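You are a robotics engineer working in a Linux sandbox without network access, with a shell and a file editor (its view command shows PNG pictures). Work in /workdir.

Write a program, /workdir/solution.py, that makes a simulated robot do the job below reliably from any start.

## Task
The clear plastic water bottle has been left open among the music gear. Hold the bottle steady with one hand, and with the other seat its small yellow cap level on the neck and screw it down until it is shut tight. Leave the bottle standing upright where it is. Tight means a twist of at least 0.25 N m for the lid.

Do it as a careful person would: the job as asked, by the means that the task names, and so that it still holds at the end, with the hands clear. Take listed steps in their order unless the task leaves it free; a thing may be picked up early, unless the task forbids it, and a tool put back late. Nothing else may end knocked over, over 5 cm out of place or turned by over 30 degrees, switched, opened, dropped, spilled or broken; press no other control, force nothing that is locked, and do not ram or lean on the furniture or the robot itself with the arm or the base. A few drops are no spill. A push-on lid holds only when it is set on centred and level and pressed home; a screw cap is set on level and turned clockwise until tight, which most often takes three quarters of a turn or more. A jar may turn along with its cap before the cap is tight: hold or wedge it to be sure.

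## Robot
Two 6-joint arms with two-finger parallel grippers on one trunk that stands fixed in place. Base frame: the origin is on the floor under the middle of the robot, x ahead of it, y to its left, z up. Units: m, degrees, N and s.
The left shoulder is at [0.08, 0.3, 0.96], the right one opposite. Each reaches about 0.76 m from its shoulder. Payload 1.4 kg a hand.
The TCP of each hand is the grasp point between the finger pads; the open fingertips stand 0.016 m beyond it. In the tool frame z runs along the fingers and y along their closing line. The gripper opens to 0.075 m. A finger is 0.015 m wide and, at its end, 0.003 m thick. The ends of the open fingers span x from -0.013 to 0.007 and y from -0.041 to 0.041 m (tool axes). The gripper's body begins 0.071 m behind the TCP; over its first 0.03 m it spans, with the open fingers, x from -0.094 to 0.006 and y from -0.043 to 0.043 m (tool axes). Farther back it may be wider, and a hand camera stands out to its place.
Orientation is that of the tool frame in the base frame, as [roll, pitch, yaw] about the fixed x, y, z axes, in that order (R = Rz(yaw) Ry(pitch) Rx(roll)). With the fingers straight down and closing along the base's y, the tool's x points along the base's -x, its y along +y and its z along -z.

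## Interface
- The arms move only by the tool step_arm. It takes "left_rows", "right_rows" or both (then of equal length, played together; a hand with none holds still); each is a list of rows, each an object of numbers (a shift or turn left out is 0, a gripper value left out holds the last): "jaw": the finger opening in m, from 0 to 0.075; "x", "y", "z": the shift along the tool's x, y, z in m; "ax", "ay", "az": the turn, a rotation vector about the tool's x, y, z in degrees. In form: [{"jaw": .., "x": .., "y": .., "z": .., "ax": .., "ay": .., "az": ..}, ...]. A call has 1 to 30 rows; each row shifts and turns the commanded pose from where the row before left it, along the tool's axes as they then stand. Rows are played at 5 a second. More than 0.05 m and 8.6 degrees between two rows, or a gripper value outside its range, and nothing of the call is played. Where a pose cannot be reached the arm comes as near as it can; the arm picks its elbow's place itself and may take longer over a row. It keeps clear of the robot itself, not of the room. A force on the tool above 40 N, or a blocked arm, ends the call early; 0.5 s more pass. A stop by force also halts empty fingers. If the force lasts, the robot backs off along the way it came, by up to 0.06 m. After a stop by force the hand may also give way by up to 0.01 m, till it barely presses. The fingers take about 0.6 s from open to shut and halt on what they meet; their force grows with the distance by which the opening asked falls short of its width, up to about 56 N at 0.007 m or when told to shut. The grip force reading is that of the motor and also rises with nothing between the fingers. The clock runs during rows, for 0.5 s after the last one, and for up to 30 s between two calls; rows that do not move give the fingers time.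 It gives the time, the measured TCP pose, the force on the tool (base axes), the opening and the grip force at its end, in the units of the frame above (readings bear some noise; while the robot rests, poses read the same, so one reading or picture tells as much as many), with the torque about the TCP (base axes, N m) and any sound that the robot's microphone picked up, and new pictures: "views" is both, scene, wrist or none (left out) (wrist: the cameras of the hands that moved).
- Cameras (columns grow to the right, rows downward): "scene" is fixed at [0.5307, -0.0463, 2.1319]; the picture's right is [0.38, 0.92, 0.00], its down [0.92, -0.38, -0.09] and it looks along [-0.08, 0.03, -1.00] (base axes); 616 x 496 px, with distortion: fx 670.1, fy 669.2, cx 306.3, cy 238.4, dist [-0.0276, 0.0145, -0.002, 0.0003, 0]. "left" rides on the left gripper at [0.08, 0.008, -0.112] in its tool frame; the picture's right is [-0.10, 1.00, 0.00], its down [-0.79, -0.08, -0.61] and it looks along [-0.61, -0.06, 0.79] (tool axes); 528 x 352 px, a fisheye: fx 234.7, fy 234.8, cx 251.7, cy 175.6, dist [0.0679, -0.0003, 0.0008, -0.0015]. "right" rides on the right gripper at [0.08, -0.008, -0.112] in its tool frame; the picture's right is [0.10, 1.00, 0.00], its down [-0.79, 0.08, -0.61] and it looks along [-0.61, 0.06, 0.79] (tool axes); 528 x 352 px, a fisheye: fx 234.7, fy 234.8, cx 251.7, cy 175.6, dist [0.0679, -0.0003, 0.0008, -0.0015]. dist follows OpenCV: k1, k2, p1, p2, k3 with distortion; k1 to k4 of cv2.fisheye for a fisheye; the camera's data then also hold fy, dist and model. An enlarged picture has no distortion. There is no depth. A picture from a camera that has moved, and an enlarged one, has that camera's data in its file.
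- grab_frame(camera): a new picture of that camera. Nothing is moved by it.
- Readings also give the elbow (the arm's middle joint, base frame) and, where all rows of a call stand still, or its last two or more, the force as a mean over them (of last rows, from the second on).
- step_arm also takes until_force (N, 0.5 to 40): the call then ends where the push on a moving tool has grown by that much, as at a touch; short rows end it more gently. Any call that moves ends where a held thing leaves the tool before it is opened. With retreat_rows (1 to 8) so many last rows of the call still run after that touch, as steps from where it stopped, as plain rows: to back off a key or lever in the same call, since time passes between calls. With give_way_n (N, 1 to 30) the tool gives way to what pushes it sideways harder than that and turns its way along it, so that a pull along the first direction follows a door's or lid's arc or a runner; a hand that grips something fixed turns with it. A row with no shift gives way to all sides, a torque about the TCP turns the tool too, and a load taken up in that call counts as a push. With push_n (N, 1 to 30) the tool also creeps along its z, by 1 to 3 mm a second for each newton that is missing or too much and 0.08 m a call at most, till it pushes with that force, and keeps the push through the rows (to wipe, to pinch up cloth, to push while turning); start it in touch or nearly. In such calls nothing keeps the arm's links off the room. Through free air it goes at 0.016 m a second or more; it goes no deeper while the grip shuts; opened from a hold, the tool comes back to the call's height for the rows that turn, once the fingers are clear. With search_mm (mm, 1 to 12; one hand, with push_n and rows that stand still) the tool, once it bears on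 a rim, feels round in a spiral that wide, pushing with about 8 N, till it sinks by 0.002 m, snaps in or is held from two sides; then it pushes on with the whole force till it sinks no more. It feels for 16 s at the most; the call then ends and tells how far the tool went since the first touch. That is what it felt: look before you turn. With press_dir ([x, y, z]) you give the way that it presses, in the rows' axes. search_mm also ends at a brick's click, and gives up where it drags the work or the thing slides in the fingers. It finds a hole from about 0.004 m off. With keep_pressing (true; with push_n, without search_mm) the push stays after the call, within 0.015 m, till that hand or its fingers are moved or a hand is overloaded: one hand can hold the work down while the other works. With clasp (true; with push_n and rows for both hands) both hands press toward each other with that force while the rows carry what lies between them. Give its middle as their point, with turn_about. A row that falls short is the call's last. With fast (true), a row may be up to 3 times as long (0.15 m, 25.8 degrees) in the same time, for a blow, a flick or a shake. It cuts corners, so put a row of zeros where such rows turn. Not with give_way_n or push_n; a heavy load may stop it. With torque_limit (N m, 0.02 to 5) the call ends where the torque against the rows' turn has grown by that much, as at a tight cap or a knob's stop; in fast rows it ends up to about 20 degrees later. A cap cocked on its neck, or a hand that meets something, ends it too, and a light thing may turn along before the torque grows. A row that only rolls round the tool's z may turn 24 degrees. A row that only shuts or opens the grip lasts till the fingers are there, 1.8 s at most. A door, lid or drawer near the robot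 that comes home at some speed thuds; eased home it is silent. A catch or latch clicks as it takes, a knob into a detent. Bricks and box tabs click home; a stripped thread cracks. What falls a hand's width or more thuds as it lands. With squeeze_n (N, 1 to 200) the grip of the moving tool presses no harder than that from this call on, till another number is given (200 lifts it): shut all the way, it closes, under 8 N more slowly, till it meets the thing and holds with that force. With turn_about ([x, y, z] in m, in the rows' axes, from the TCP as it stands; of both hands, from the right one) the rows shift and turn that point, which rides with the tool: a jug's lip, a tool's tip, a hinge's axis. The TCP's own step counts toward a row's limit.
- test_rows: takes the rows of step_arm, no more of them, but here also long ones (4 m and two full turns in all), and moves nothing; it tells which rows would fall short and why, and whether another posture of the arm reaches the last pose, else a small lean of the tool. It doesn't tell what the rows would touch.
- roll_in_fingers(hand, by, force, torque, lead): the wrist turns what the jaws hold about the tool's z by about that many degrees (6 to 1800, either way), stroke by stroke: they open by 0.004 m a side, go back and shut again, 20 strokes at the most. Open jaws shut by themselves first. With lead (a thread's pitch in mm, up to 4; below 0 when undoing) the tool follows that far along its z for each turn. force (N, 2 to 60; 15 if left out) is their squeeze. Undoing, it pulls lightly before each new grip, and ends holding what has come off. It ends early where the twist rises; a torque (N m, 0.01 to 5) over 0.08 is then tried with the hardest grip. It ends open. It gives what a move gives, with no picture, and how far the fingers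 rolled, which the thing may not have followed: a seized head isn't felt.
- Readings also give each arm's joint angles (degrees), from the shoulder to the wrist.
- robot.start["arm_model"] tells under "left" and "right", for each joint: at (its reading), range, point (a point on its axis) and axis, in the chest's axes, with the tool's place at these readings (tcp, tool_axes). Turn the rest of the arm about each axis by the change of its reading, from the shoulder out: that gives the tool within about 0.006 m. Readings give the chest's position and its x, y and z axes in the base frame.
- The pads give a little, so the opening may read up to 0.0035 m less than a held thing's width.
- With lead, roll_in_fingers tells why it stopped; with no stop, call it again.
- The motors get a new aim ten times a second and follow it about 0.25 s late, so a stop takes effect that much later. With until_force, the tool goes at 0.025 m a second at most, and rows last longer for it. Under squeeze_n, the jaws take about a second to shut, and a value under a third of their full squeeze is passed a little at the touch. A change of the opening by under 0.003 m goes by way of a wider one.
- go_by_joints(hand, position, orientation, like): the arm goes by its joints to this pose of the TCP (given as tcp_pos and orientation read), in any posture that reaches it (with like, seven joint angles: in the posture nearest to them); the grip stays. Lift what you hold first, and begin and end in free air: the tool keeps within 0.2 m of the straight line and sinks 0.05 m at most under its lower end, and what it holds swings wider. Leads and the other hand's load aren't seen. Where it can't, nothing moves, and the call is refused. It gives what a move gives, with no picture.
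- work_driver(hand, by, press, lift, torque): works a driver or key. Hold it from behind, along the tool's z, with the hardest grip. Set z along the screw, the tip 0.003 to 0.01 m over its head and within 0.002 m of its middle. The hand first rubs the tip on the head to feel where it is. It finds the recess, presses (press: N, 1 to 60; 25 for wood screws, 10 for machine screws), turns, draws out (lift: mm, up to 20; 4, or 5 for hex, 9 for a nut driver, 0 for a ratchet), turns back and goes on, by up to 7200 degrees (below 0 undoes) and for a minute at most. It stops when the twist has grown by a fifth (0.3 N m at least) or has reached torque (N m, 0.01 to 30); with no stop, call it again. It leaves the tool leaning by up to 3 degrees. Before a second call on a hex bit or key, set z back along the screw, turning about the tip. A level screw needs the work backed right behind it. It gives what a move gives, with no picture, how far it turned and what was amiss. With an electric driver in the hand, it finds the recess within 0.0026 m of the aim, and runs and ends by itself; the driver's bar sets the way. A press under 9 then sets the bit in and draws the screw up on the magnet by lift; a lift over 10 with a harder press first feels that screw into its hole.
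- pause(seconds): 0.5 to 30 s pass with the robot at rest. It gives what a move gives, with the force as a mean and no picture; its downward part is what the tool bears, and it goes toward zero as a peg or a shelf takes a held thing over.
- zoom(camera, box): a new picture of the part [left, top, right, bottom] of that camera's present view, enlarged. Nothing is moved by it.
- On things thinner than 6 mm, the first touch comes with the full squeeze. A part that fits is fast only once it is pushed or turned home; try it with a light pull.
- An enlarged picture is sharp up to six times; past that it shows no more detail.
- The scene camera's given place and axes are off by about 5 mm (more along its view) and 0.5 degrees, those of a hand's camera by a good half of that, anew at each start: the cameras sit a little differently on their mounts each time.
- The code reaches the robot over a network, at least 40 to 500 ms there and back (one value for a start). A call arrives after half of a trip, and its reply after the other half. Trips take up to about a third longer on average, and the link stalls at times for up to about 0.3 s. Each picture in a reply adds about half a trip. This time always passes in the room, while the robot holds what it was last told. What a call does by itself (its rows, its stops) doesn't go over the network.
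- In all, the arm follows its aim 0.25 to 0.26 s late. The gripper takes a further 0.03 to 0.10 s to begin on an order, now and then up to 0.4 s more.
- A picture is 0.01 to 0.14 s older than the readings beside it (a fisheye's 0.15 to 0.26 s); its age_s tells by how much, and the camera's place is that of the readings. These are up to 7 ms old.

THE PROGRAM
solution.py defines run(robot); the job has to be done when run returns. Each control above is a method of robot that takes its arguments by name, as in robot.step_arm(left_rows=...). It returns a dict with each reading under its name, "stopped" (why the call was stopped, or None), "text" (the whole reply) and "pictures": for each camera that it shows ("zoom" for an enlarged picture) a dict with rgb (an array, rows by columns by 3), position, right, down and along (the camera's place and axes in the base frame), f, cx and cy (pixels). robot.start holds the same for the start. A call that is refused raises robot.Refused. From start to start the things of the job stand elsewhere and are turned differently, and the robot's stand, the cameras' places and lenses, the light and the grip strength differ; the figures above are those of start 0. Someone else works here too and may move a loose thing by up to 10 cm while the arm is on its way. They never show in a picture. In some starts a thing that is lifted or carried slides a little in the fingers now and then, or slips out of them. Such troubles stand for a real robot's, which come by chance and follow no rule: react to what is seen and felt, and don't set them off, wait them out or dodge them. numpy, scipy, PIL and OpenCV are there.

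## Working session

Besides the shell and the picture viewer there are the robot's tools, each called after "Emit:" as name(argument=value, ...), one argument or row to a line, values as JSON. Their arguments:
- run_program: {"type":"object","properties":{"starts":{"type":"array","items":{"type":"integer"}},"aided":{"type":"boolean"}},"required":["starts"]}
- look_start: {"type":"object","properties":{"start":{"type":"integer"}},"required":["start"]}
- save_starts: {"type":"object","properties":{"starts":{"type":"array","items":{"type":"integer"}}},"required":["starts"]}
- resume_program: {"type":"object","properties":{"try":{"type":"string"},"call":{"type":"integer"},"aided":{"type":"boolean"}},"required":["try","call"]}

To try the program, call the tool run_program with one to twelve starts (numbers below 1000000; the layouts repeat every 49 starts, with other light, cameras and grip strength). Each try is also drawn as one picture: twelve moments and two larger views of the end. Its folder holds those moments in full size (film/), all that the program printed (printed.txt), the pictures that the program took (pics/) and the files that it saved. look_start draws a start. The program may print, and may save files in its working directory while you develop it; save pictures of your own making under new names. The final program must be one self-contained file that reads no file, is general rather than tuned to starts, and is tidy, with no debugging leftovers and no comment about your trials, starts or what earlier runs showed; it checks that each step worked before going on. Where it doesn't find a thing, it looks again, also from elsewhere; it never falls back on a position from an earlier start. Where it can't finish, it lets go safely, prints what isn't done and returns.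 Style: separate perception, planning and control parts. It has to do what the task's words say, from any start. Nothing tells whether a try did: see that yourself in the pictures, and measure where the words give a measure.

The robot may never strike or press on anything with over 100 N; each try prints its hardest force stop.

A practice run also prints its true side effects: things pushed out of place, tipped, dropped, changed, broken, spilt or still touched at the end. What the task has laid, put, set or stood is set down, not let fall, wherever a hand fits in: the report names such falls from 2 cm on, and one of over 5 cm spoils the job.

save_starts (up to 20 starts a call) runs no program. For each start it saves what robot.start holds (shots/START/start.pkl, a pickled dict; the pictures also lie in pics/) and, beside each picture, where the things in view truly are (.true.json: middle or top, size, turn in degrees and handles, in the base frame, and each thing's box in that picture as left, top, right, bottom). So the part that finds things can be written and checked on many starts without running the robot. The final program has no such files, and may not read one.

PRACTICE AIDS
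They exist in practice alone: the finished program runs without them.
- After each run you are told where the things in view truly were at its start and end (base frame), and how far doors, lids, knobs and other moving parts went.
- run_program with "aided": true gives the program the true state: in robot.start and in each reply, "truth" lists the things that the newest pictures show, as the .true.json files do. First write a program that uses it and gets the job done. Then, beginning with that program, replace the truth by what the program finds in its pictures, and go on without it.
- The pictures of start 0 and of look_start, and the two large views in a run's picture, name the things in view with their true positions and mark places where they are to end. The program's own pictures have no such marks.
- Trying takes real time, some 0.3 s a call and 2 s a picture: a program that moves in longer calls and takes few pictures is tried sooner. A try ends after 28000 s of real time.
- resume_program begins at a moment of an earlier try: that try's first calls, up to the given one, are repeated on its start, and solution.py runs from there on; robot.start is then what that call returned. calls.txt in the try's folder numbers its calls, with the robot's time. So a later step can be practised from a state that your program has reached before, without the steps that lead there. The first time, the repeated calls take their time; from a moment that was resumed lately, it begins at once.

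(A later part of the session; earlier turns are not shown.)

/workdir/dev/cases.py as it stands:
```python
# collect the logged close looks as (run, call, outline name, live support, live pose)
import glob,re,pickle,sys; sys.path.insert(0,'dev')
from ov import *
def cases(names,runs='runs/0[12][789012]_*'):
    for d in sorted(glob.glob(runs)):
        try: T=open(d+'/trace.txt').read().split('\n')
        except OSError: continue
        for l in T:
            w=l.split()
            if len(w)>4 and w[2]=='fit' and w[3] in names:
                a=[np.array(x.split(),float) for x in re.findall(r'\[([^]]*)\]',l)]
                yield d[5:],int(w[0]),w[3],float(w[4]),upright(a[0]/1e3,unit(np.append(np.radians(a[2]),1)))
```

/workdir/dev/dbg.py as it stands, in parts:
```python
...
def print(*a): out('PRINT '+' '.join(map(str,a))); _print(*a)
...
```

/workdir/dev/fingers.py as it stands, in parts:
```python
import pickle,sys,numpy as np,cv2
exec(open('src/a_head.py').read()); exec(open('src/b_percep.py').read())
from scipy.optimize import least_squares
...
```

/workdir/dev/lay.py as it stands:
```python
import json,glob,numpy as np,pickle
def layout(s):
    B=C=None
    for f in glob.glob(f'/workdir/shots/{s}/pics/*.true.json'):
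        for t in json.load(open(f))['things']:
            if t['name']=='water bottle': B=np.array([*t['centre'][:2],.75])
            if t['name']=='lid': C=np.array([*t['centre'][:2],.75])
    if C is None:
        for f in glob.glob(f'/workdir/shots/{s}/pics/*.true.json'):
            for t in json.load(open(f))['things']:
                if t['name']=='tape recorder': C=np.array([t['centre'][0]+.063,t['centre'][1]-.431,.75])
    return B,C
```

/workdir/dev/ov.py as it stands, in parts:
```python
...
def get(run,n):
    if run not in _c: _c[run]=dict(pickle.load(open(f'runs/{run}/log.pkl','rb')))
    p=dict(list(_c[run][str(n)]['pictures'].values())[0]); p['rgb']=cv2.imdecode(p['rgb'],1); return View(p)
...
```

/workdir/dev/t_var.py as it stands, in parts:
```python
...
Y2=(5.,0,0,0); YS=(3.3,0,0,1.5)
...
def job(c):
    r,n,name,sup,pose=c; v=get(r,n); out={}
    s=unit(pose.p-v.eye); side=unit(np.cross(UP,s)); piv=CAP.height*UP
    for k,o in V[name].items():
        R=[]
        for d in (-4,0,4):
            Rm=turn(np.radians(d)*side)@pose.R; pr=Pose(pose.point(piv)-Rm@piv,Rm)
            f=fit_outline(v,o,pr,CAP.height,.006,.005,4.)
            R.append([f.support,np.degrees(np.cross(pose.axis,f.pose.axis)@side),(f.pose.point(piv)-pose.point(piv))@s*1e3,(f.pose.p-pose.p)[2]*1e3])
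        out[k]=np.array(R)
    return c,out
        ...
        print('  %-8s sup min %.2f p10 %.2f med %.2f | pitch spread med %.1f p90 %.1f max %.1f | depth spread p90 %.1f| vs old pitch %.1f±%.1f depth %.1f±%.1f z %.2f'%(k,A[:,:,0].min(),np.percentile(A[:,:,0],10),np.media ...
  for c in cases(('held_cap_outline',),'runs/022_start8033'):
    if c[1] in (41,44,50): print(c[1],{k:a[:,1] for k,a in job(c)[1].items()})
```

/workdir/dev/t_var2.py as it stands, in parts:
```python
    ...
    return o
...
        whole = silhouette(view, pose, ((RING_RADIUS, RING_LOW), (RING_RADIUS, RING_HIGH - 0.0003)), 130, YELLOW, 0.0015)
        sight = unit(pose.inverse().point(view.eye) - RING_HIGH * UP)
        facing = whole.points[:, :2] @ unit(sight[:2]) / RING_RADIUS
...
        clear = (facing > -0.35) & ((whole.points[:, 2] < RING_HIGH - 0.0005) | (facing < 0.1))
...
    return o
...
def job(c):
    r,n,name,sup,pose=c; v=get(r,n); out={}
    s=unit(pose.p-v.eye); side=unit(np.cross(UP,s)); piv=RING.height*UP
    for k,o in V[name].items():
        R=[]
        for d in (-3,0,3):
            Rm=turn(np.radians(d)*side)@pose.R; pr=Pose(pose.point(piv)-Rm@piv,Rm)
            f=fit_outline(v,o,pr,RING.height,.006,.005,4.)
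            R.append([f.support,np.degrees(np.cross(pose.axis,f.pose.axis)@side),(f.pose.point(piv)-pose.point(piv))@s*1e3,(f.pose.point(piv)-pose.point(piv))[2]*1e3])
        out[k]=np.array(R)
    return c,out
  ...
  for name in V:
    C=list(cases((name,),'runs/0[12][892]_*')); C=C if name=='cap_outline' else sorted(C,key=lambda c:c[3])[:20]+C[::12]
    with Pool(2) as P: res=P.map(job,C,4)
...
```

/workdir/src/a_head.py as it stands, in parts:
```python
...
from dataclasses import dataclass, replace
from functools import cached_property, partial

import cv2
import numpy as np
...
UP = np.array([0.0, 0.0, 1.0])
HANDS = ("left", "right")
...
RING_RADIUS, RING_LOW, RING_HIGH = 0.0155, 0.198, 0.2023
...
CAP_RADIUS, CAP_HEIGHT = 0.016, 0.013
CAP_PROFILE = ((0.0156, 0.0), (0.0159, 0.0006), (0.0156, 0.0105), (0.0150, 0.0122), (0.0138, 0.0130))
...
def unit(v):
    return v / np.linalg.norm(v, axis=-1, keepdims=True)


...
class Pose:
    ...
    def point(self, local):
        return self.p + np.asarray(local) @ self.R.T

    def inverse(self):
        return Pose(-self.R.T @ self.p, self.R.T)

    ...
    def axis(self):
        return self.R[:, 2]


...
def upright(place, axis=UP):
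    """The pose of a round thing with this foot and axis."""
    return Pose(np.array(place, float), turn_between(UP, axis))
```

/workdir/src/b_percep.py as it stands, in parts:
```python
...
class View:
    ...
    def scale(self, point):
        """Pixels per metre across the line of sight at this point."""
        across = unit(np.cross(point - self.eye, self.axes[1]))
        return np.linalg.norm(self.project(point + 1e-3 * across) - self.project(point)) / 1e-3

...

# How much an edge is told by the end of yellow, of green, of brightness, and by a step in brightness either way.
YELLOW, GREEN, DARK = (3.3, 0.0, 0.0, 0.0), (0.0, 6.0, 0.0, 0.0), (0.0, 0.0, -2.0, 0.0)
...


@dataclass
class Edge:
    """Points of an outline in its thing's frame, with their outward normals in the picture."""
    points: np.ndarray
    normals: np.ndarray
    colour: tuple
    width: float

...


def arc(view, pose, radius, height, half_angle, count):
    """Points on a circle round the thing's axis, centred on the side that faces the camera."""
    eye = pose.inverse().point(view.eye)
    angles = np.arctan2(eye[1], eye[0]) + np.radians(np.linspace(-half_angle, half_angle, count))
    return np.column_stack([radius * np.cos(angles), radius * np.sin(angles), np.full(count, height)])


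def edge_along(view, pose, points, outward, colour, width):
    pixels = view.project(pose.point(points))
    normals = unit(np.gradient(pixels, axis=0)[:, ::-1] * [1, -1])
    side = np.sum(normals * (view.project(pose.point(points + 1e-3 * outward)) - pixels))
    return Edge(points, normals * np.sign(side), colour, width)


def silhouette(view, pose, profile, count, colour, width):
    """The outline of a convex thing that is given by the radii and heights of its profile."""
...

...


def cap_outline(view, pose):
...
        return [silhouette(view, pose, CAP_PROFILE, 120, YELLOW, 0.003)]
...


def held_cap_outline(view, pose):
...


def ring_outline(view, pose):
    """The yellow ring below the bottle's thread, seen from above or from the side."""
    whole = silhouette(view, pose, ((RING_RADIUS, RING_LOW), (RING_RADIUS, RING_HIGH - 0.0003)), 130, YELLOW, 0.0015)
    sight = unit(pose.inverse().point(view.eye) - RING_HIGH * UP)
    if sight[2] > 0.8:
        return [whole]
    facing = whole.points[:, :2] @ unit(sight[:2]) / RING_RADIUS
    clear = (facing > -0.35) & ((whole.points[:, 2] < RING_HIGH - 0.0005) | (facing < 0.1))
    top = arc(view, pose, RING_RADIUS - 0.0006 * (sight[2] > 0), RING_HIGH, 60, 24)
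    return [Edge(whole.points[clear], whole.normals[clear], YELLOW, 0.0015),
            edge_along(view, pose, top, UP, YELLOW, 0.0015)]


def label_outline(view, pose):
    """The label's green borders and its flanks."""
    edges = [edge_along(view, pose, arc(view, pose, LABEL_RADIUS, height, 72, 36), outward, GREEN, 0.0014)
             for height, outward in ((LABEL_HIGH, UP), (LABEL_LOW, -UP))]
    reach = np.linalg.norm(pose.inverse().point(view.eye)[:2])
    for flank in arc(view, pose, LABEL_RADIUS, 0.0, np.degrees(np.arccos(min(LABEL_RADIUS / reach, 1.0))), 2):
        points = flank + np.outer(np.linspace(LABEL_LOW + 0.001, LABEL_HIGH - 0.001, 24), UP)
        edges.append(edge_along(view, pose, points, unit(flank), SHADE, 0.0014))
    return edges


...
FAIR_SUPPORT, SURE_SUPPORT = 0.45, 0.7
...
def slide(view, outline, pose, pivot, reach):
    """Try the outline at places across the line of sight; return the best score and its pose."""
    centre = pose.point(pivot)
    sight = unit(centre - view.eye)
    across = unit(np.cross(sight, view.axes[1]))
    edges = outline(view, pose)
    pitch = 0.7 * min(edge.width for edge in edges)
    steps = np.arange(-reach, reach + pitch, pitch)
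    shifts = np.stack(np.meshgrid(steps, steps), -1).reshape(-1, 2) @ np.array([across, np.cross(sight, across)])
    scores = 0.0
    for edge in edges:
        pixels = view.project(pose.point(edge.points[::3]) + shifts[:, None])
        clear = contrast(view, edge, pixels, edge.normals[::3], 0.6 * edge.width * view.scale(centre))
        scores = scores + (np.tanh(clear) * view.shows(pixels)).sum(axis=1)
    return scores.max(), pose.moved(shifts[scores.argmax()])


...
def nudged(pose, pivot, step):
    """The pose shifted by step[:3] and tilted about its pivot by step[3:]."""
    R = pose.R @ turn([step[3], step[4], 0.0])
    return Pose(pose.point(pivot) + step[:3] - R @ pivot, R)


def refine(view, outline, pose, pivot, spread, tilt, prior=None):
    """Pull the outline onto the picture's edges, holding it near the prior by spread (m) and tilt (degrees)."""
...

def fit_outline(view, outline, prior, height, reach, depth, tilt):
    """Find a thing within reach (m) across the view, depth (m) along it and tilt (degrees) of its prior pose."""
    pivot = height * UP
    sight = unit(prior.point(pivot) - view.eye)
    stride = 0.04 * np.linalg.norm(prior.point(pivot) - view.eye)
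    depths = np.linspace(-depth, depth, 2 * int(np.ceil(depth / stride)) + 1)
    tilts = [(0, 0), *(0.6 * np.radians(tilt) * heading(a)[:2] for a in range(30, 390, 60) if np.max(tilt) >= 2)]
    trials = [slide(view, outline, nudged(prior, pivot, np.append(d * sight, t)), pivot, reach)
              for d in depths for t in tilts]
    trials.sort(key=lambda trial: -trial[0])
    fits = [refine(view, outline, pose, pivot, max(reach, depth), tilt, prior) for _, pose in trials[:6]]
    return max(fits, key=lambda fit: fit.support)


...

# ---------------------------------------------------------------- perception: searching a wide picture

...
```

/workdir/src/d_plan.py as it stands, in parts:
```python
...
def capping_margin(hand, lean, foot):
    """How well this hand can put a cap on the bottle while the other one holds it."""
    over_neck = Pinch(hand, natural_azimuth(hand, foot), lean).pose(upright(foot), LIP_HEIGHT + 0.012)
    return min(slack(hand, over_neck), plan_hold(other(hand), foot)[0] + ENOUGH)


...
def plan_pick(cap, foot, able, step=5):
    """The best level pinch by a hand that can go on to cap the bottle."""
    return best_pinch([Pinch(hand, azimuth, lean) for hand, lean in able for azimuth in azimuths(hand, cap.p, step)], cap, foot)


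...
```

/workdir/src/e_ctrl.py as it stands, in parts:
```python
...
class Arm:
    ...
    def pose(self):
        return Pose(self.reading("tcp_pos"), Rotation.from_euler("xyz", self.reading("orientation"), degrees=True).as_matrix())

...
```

```bash
cd /workdir && python3 - <<'E'
s=open('src/b_percep.py').read()
a=s.index('# How much an edge is told'); b=s.index('@dataclass\nclass Edge')
s=s[:a]+'''# How much an edge is told by the end of yellow, of green, of brightness, and by a step in brightness either way.
YELLOW, GREEN, DARK = (3.3, 0.0, 0.0, 0.0), (0.0, 6.0, 0.0, 0.0), (0.0, 0.0, -2.0, 0.0)
SHADE, YELLOW_OR_SHADE, FAINT_YELLOW = (0.0, 0.0, 0.0, 2.0), (3.3, 0.0, 0.0, 1.5), (5.0, 0.0, 0.0, 0.0)


'''+s[b:]
s=s.replace('''    colour: tuple
    width: float

''','''    colour: tuple
    width: float

    def part(self, chosen, colour):
        return Edge(self.points[chosen], self.normals[chosen], colour, self.width)

''',1)
a=s.index('def cap_outline'); b=s.index('def ring_outline')
s=s[:a]+'''def cap_top(view, pose, colour):
    """The near edge of the cap's top. Seen from low down, the top mirrors the room and its far edge is faint."""
    return edge_along(view, pose, arc(view, pose, CAP_PROFILE[-1][0], CAP_HEIGHT + 0.0002, 60, 40), UP, colour, 0.0012)


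def cap_outline(view, pose):
    if unit(pose.inverse().point(view.eye))[2] > 0.5:
        return [silhouette(view, pose, CAP_PROFILE, 120, YELLOW, 0.003)]
    return [silhouette(view, pose, CAP_PROFILE, 120, YELLOW_OR_SHADE, 0.003), cap_top(view, pose, FAINT_YELLOW)]


def held_cap_outline(view, pose):
    """The cap level with the hand's camera: its rim, its flanks and its near top edge."""
    whole = silhouette(view, pose, CAP_PROFILE, 130, YELLOW_OR_SHADE, 0.0012)
    return [whole.part(whole.points[:, 2] < CAP_HEIGHT - 0.0015, YELLOW_OR_SHADE), cap_top(view, pose, YELLOW_OR_SHADE)]


'''+s[b:]
open('src/b_percep.py','w').write(s)
s=open('dev/t_var.py').read()
a=s.index("V={"); b=s.index("def job")
s=s[:a]+'''def ring(dr,dh,side,lim=.35,arcs=YELLOW):
    def o(view,pose):
        whole = silhouette(view, pose, ((RING_RADIUS, RING_LOW), (RING_RADIUS, RING_HIGH - 0.0003)), 130, YELLOW, 0.0015)
        sight = unit(pose.inverse().point(view.eye) - RING_HIGH * UP)
        facing = whole.points[:, :2] @ unit(sight[:2]) / RING_RADIUS
        top = arc(view, pose, RING_RADIUS - dr * (sight[2] > 0), RING_HIGH+dh, 60, 24)
        clear = (facing > -0.35) & ((whole.points[:, 2] < RING_HIGH - 0.0005) | (facing < 0.1))
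        fl=np.abs(facing)<lim
        return [e for e in (whole.part(clear&fl,side),whole.part(clear&~fl,arcs),edge_along(view, pose, top, UP, arcs, 0.0015)) if len(e.points)]
    return o
V={'ring_outline':{'old':ring_outline,'side':ring(.0006,0,YS),'dh-.15':ring(.0006,-.00015,YS),'dh-.3':ring(.0006,-.0003,YS),'faint':ring(.0006,-.00015,YS,.35,Y2),'mix':ring(.0006,-.00015,YS,.35,(4.5,0,0,.6))}}
'''+s[b:]
s=s.replace("CAP.height","RING.height").replace("C[::5]","sorted(C,key=lambda c:c[3])[:20]+C[::12]").replace("(f.pose.p-pose.p)[2]*1e3","(f.pose.point(piv)-pose.point(piv))[2]*1e3").replace("for d in (-4,0,4)","for d in (-3,0,3)")
s=s[:s.index("  for c in cases(('held")]
open('dev/t_var2.py','w').write(s)
E
time OMP_NUM_THREADS=1 OPENBLAS_NUM_THREADS=1 python3 dev/t_var2.py
```

```text
ring_outline 61
  old      sup min 0.39 p10 0.56 med 0.84 | pitch spread med 0.6 p90 5.3 max 8.0 | depth spread p90 1.1| vs old pitch 0.0±0.9 depth 0.0±0.5 z 0.00
  side     sup min 0.47 p10 0.62 med 0.86 | pitch spread med 0.6 p90 5.1 max 5.8 | depth spread p90 0.9| vs old pitch 0.1±1.3 depth 0.0±0.6 z -0.01
  dh-.15   sup min 0.49 p10 0.62 med 0.85 | pitch spread med 0.6 p90 4.9 max 6.3 | depth spread p90 1.0| vs old pitch 0.1±1.4 depth -0.1±0.7 z 0.02
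  dh-.3    sup min 0.47 p10 0.65 med 0.83 | pitch spread med 0.8 p90 6.4 max 7.6 | depth spread p90 0.9| vs old pitch 0.1±1.5 depth -0.1±1.0 z 0.08
  faint    sup min 0.49 p10 0.65 med 0.85 | pitch spread med 0.7 p90 5.0 max 7.3 | depth spread p90 1.0| vs old pitch 0.1±1.2 depth -0.1±0.7 z 0.02
  mix      sup min 0.48 p10 0.65 med 0.85 | pitch spread med 0.7 p90 5.0 max 6.4 | depth spread p90 1.2| vs old pitch 0.0±1.2 depth -0.1±0.7 z 0.05
real	0m43.141s
user	1m21.050s
sys	0m0.891s
```

```bash
cd /workdir && python3 - <<'E'
s=open('src/b_percep.py').read()
a=s.index('    clear = (facing > -0.35)'); b=s.index('def label_outline')
s=s[:a]+'''    clear = (facing > -0.35) & ((whole.points[:, 2] < RING_HIGH - 0.0005) | (facing < 0.1))
    top = arc(view, pose, RING_RADIUS - 0.0006 * (sight[2] > 0), RING_HIGH - 0.00015, 60, 24)
    return [whole.part(clear & (facing < 0.35), YELLOW_OR_SHADE), whole.part(clear & (facing >= 0.35), FAINT_YELLOW),
            edge_along(view, pose, top, UP, FAINT_YELLOW, 0.0015)]


'''+s[b:]
s=s.replace('''    pitch = 0.7 * min(edge.width for edge in edges)
''','''    pitch = max(0.7 * min(edge.width for edge in edges), reach / 28)
''')
s=s.replace('''edge.normals[::3], 0.6 * edge.width * view.scale(centre))''','''edge.normals[::3], max(0.6 * edge.width, 0.8 * pitch) * view.scale(centre))''')
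a=s.index('def fit_outline'); b=s.index('# ---------------------------------------------------------------- perception: searching')
s=s[:a]+'''def trial_tilts(tilt, extent):
    """Tilts in radians that cover a range of so many degrees, the finer the larger the thing."""
    count = 0 if tilt < 2 else max(1, round(np.radians(tilt) * extent / 0.0035))
    return np.arange(-count, count + 1) * np.radians(tilt) / (count + 0.5)


def fit_outline(view, outline, prior, height, reach, depth, tilt):
    """Find a thing within reach (m) across the view, depth (m) along it and tilt (degrees) of its prior pose."""
    pivot = height * UP
    sight = unit(prior.point(pivot) - view.eye)
    stride = 0.04 * np.linalg.norm(prior.point(pivot) - view.eye)
    depths = np.linspace(-depth, depth, 2 * int(np.ceil(depth / stride)) + 1)
    extent = max(np.linalg.norm(edge.points - pivot, axis=1).max() for edge in outline(view, prior))
    tilts = product(*(trial_tilts(part, extent) for part in np.broadcast_to(tilt, 2)))
    trials = [slide(view, outline, nudged(prior, pivot, np.append(d * sight, t)), pivot, reach) for t in tilts for d in depths]
    trials.sort(key=lambda trial: -trial[0])
    fits = [refine(view, outline, pose, pivot, max(reach, depth), tilt, prior) for _, pose in trials[:6]]
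    return max(fits, key=lambda fit: fit.support)


def found(view, outline, prior, height, reach, tilt):
    """The pose of a thing near the camera if the picture shows it clearly enough, else None."""
    fit = fit_outline(view, outline, prior, height, reach, 0.75 * reach, tilt)
    if fit.support < SURE_SUPPORT:
        again = fit_outline(view, outline, fit.pose, height, 0.008, 0.008, np.multiply(tilt, 1.3))
        fit = again if again.support > fit.support + 0.05 else fit
    say('fit', outline.__name__, fit.support, fit.pose.p, fit.pose.p - prior.p, np.radians(fit.pose.axis[:2] * 3.283))  #D
    return upright(fit.pose.p, fit.pose.axis) if fit.support >= FAIR_SUPPORT else None


'''+s[b:]
open('src/b_percep.py','w').write(s)
s=open('src/a_head.py').read()
s=s.replace('from functools import cached_property, partial\n','from functools import cached_property, partial\nfrom itertools import product\n')
open('src/a_head.py','w').write(s)
E
cat > dev/t_b.py <<'E'
from cases import *
import time
r='022_start5024'
for n in (31,95,166,219,237):
    t=time.time(); f=fit_outline(get(r,n),ring_outline,upright([.549,-.041,.75]),.2,.05,.0375,6.); t1=time.time()-t
    t=time.time(); g=fit_outline(get(r,n+2),bottle_outline,f.pose,.125,.02,.015,7.)
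    print(n,'%.2f'%f.support,f.pose.point(.2*UP)*1e3,np.degrees(f.pose.axis[:2]),'%.1fs'%t1,'| %.2f'%g.support,g.pose.point(.2*UP)*1e3,np.degrees(g.pose.axis[:2]),'%.1fs'%(time.time()-t))
E
python3 dev/t_b.py; cat > dev/t_m.py <<'E'
import sys; sys.path.insert(0,'dev')
def say(*a,**k): pass
for f in ('a_head','b_percep','c_kin','d_plan'): exec(open(f'src/{f}.py').read())
from lay import layout
for s in range(49):
    B,C=layout(s); foot=np.array([*B[:2],.75]); cap=upright([*C[:2],.75]); o=[]
    for h in HANDS:
        w,p=plan_pick(cap,foot,[(h,54.)]); o.append('%s cap%3.0f pick%3.0f'%(h[0],capping_margin(h,54,foot)*1e3,w*1e3))
    print('%2d'%s,*o,end=' | ' if s%3<2 else '\n')
E
python3 dev/t_m.py
```

```text
 0 l cap 42 pick-13 r cap 42 pick 24 |  1 l cap 42 pick 10 r cap 41 pick 30 |  2 l cap 42 pick 24 r cap 42 pick -3
 3 l cap 42 pick-50 r cap 42 pick 30 |  4 l cap 42 pick -5 r cap 42 pick 28 |  5 l cap 42 pick 11 r cap-50 pick 18
 6 l cap 42 pick 10 r cap 42 pick  6 |  7 l cap 42 pick 18 r cap 42 pick -6 |  8 l cap 42 pick-16 r cap 15 pick  3
 9 l cap 41 pick 30 r cap 42 pick 20 | 10 l cap 42 pick 12 r cap 42 pick 29 | 11 l cap 42 pick-50 r cap 42 pick 30
12 l cap 42 pick 29 r cap 40 pick 30 | 13 l cap 42 pick 13 r cap 41 pick  6 | 14 l cap 42 pick 28 r cap 40 pick 30
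15 l cap 42 pick-50 r cap 42 pick 30 | 16 l cap 42 pick 10 r cap 42 pick  6 | 17 l cap 42 pick 13 r cap 41 pick  6
18 l cap 42 pick 23 r cap 42 pick 30 | 19 l cap 42 pick-26 r cap  9 pick -9 | 20 l cap -3 pick-12 r cap 42 pick-14
21 l cap 42 pick -9 r cap 42 pick 29 | 22 l cap 42 pick 20 r cap 42 pick 14 | 23 l cap 41 pick 30 r cap 42 pick 29
24 l cap-50 pick -2 r cap 42 pick -9 | 25 l cap 42 pick-30 r cap 42 pick 30 | 26 l cap 42 pick 24 r cap 42 pick-18
27 l cap 42 pick-13 r cap 35 pick 17 | 28 l cap 42 pick  1 r cap 42 pick 11 | 29 l cap 40 pick 30 r cap 41 pick 30
30 l cap 42 pick  7 r cap 41 pick  6 | 31 l cap 42 pick 23 r cap 41 pick 30 | 32 l cap 42 pick 18 r cap-50 pick  6
33 l cap 42 pick  6 r cap 42 pick-31 | 34 l cap 42 pick 19 r cap 41 pick  6 | 35 l cap 42 pick -2 r cap 20 pick 25
36 l cap 42 pick 30 r cap 42 pick  2 | 37 l cap  2 pick 30 r cap 42 pick 20 | 38 l cap 42 pick 21 r cap 42 pick 22
39 l cap 42 pick  8 r cap 17 pick  6 | 40 l cap 41 pick 21 r cap 42 pick 29 | 41 l cap 42 pick  7 r cap 29 pick  6
42 l cap 41 pick 29 r cap 41 pick 30 | 43 l cap 42 pick 29 r cap 42 pick 11 | 44 l cap 41 pick -2 r cap 41 pick 30
45 l cap 42 pick 29 r cap 41 pick 30 | 46 l cap 42 pick 23 r cap 41 pick 30 | 47 l cap 40 pick 30 r cap 41 pick 29
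48 l cap 42 pick-50 r cap 42 pick 30 | Traceback (most recent call last):
  File "/workdir/dev/t_b.py", line 5, in <module>
    t=time.time(); f=fit_outline(get(r,n),ring_outline,upright([.549,-.041,.75]),.2,.05,.0375,6.); t1=time.time()-t
                     ~~~~~~~~~~~^^^^^^^^^^^^^^^^^^^^^^^^^^^^^^^^^^^^^^^^^^^^^^^^^^^^^^^^^^^^^^^^^
  File "<string>", line 270, in fit_outline
  File "<string>", line 201, in slide
  File "<string>", line 185, in contrast
  File "<string>", line 57, in sample
cv2.error: OpenCV(4.12.0) /io/opencv/modules/imgproc/src/imgwarp.cpp:1703: error: (-215:Assertion failed) !_map1.empty() in function 'remap'
```

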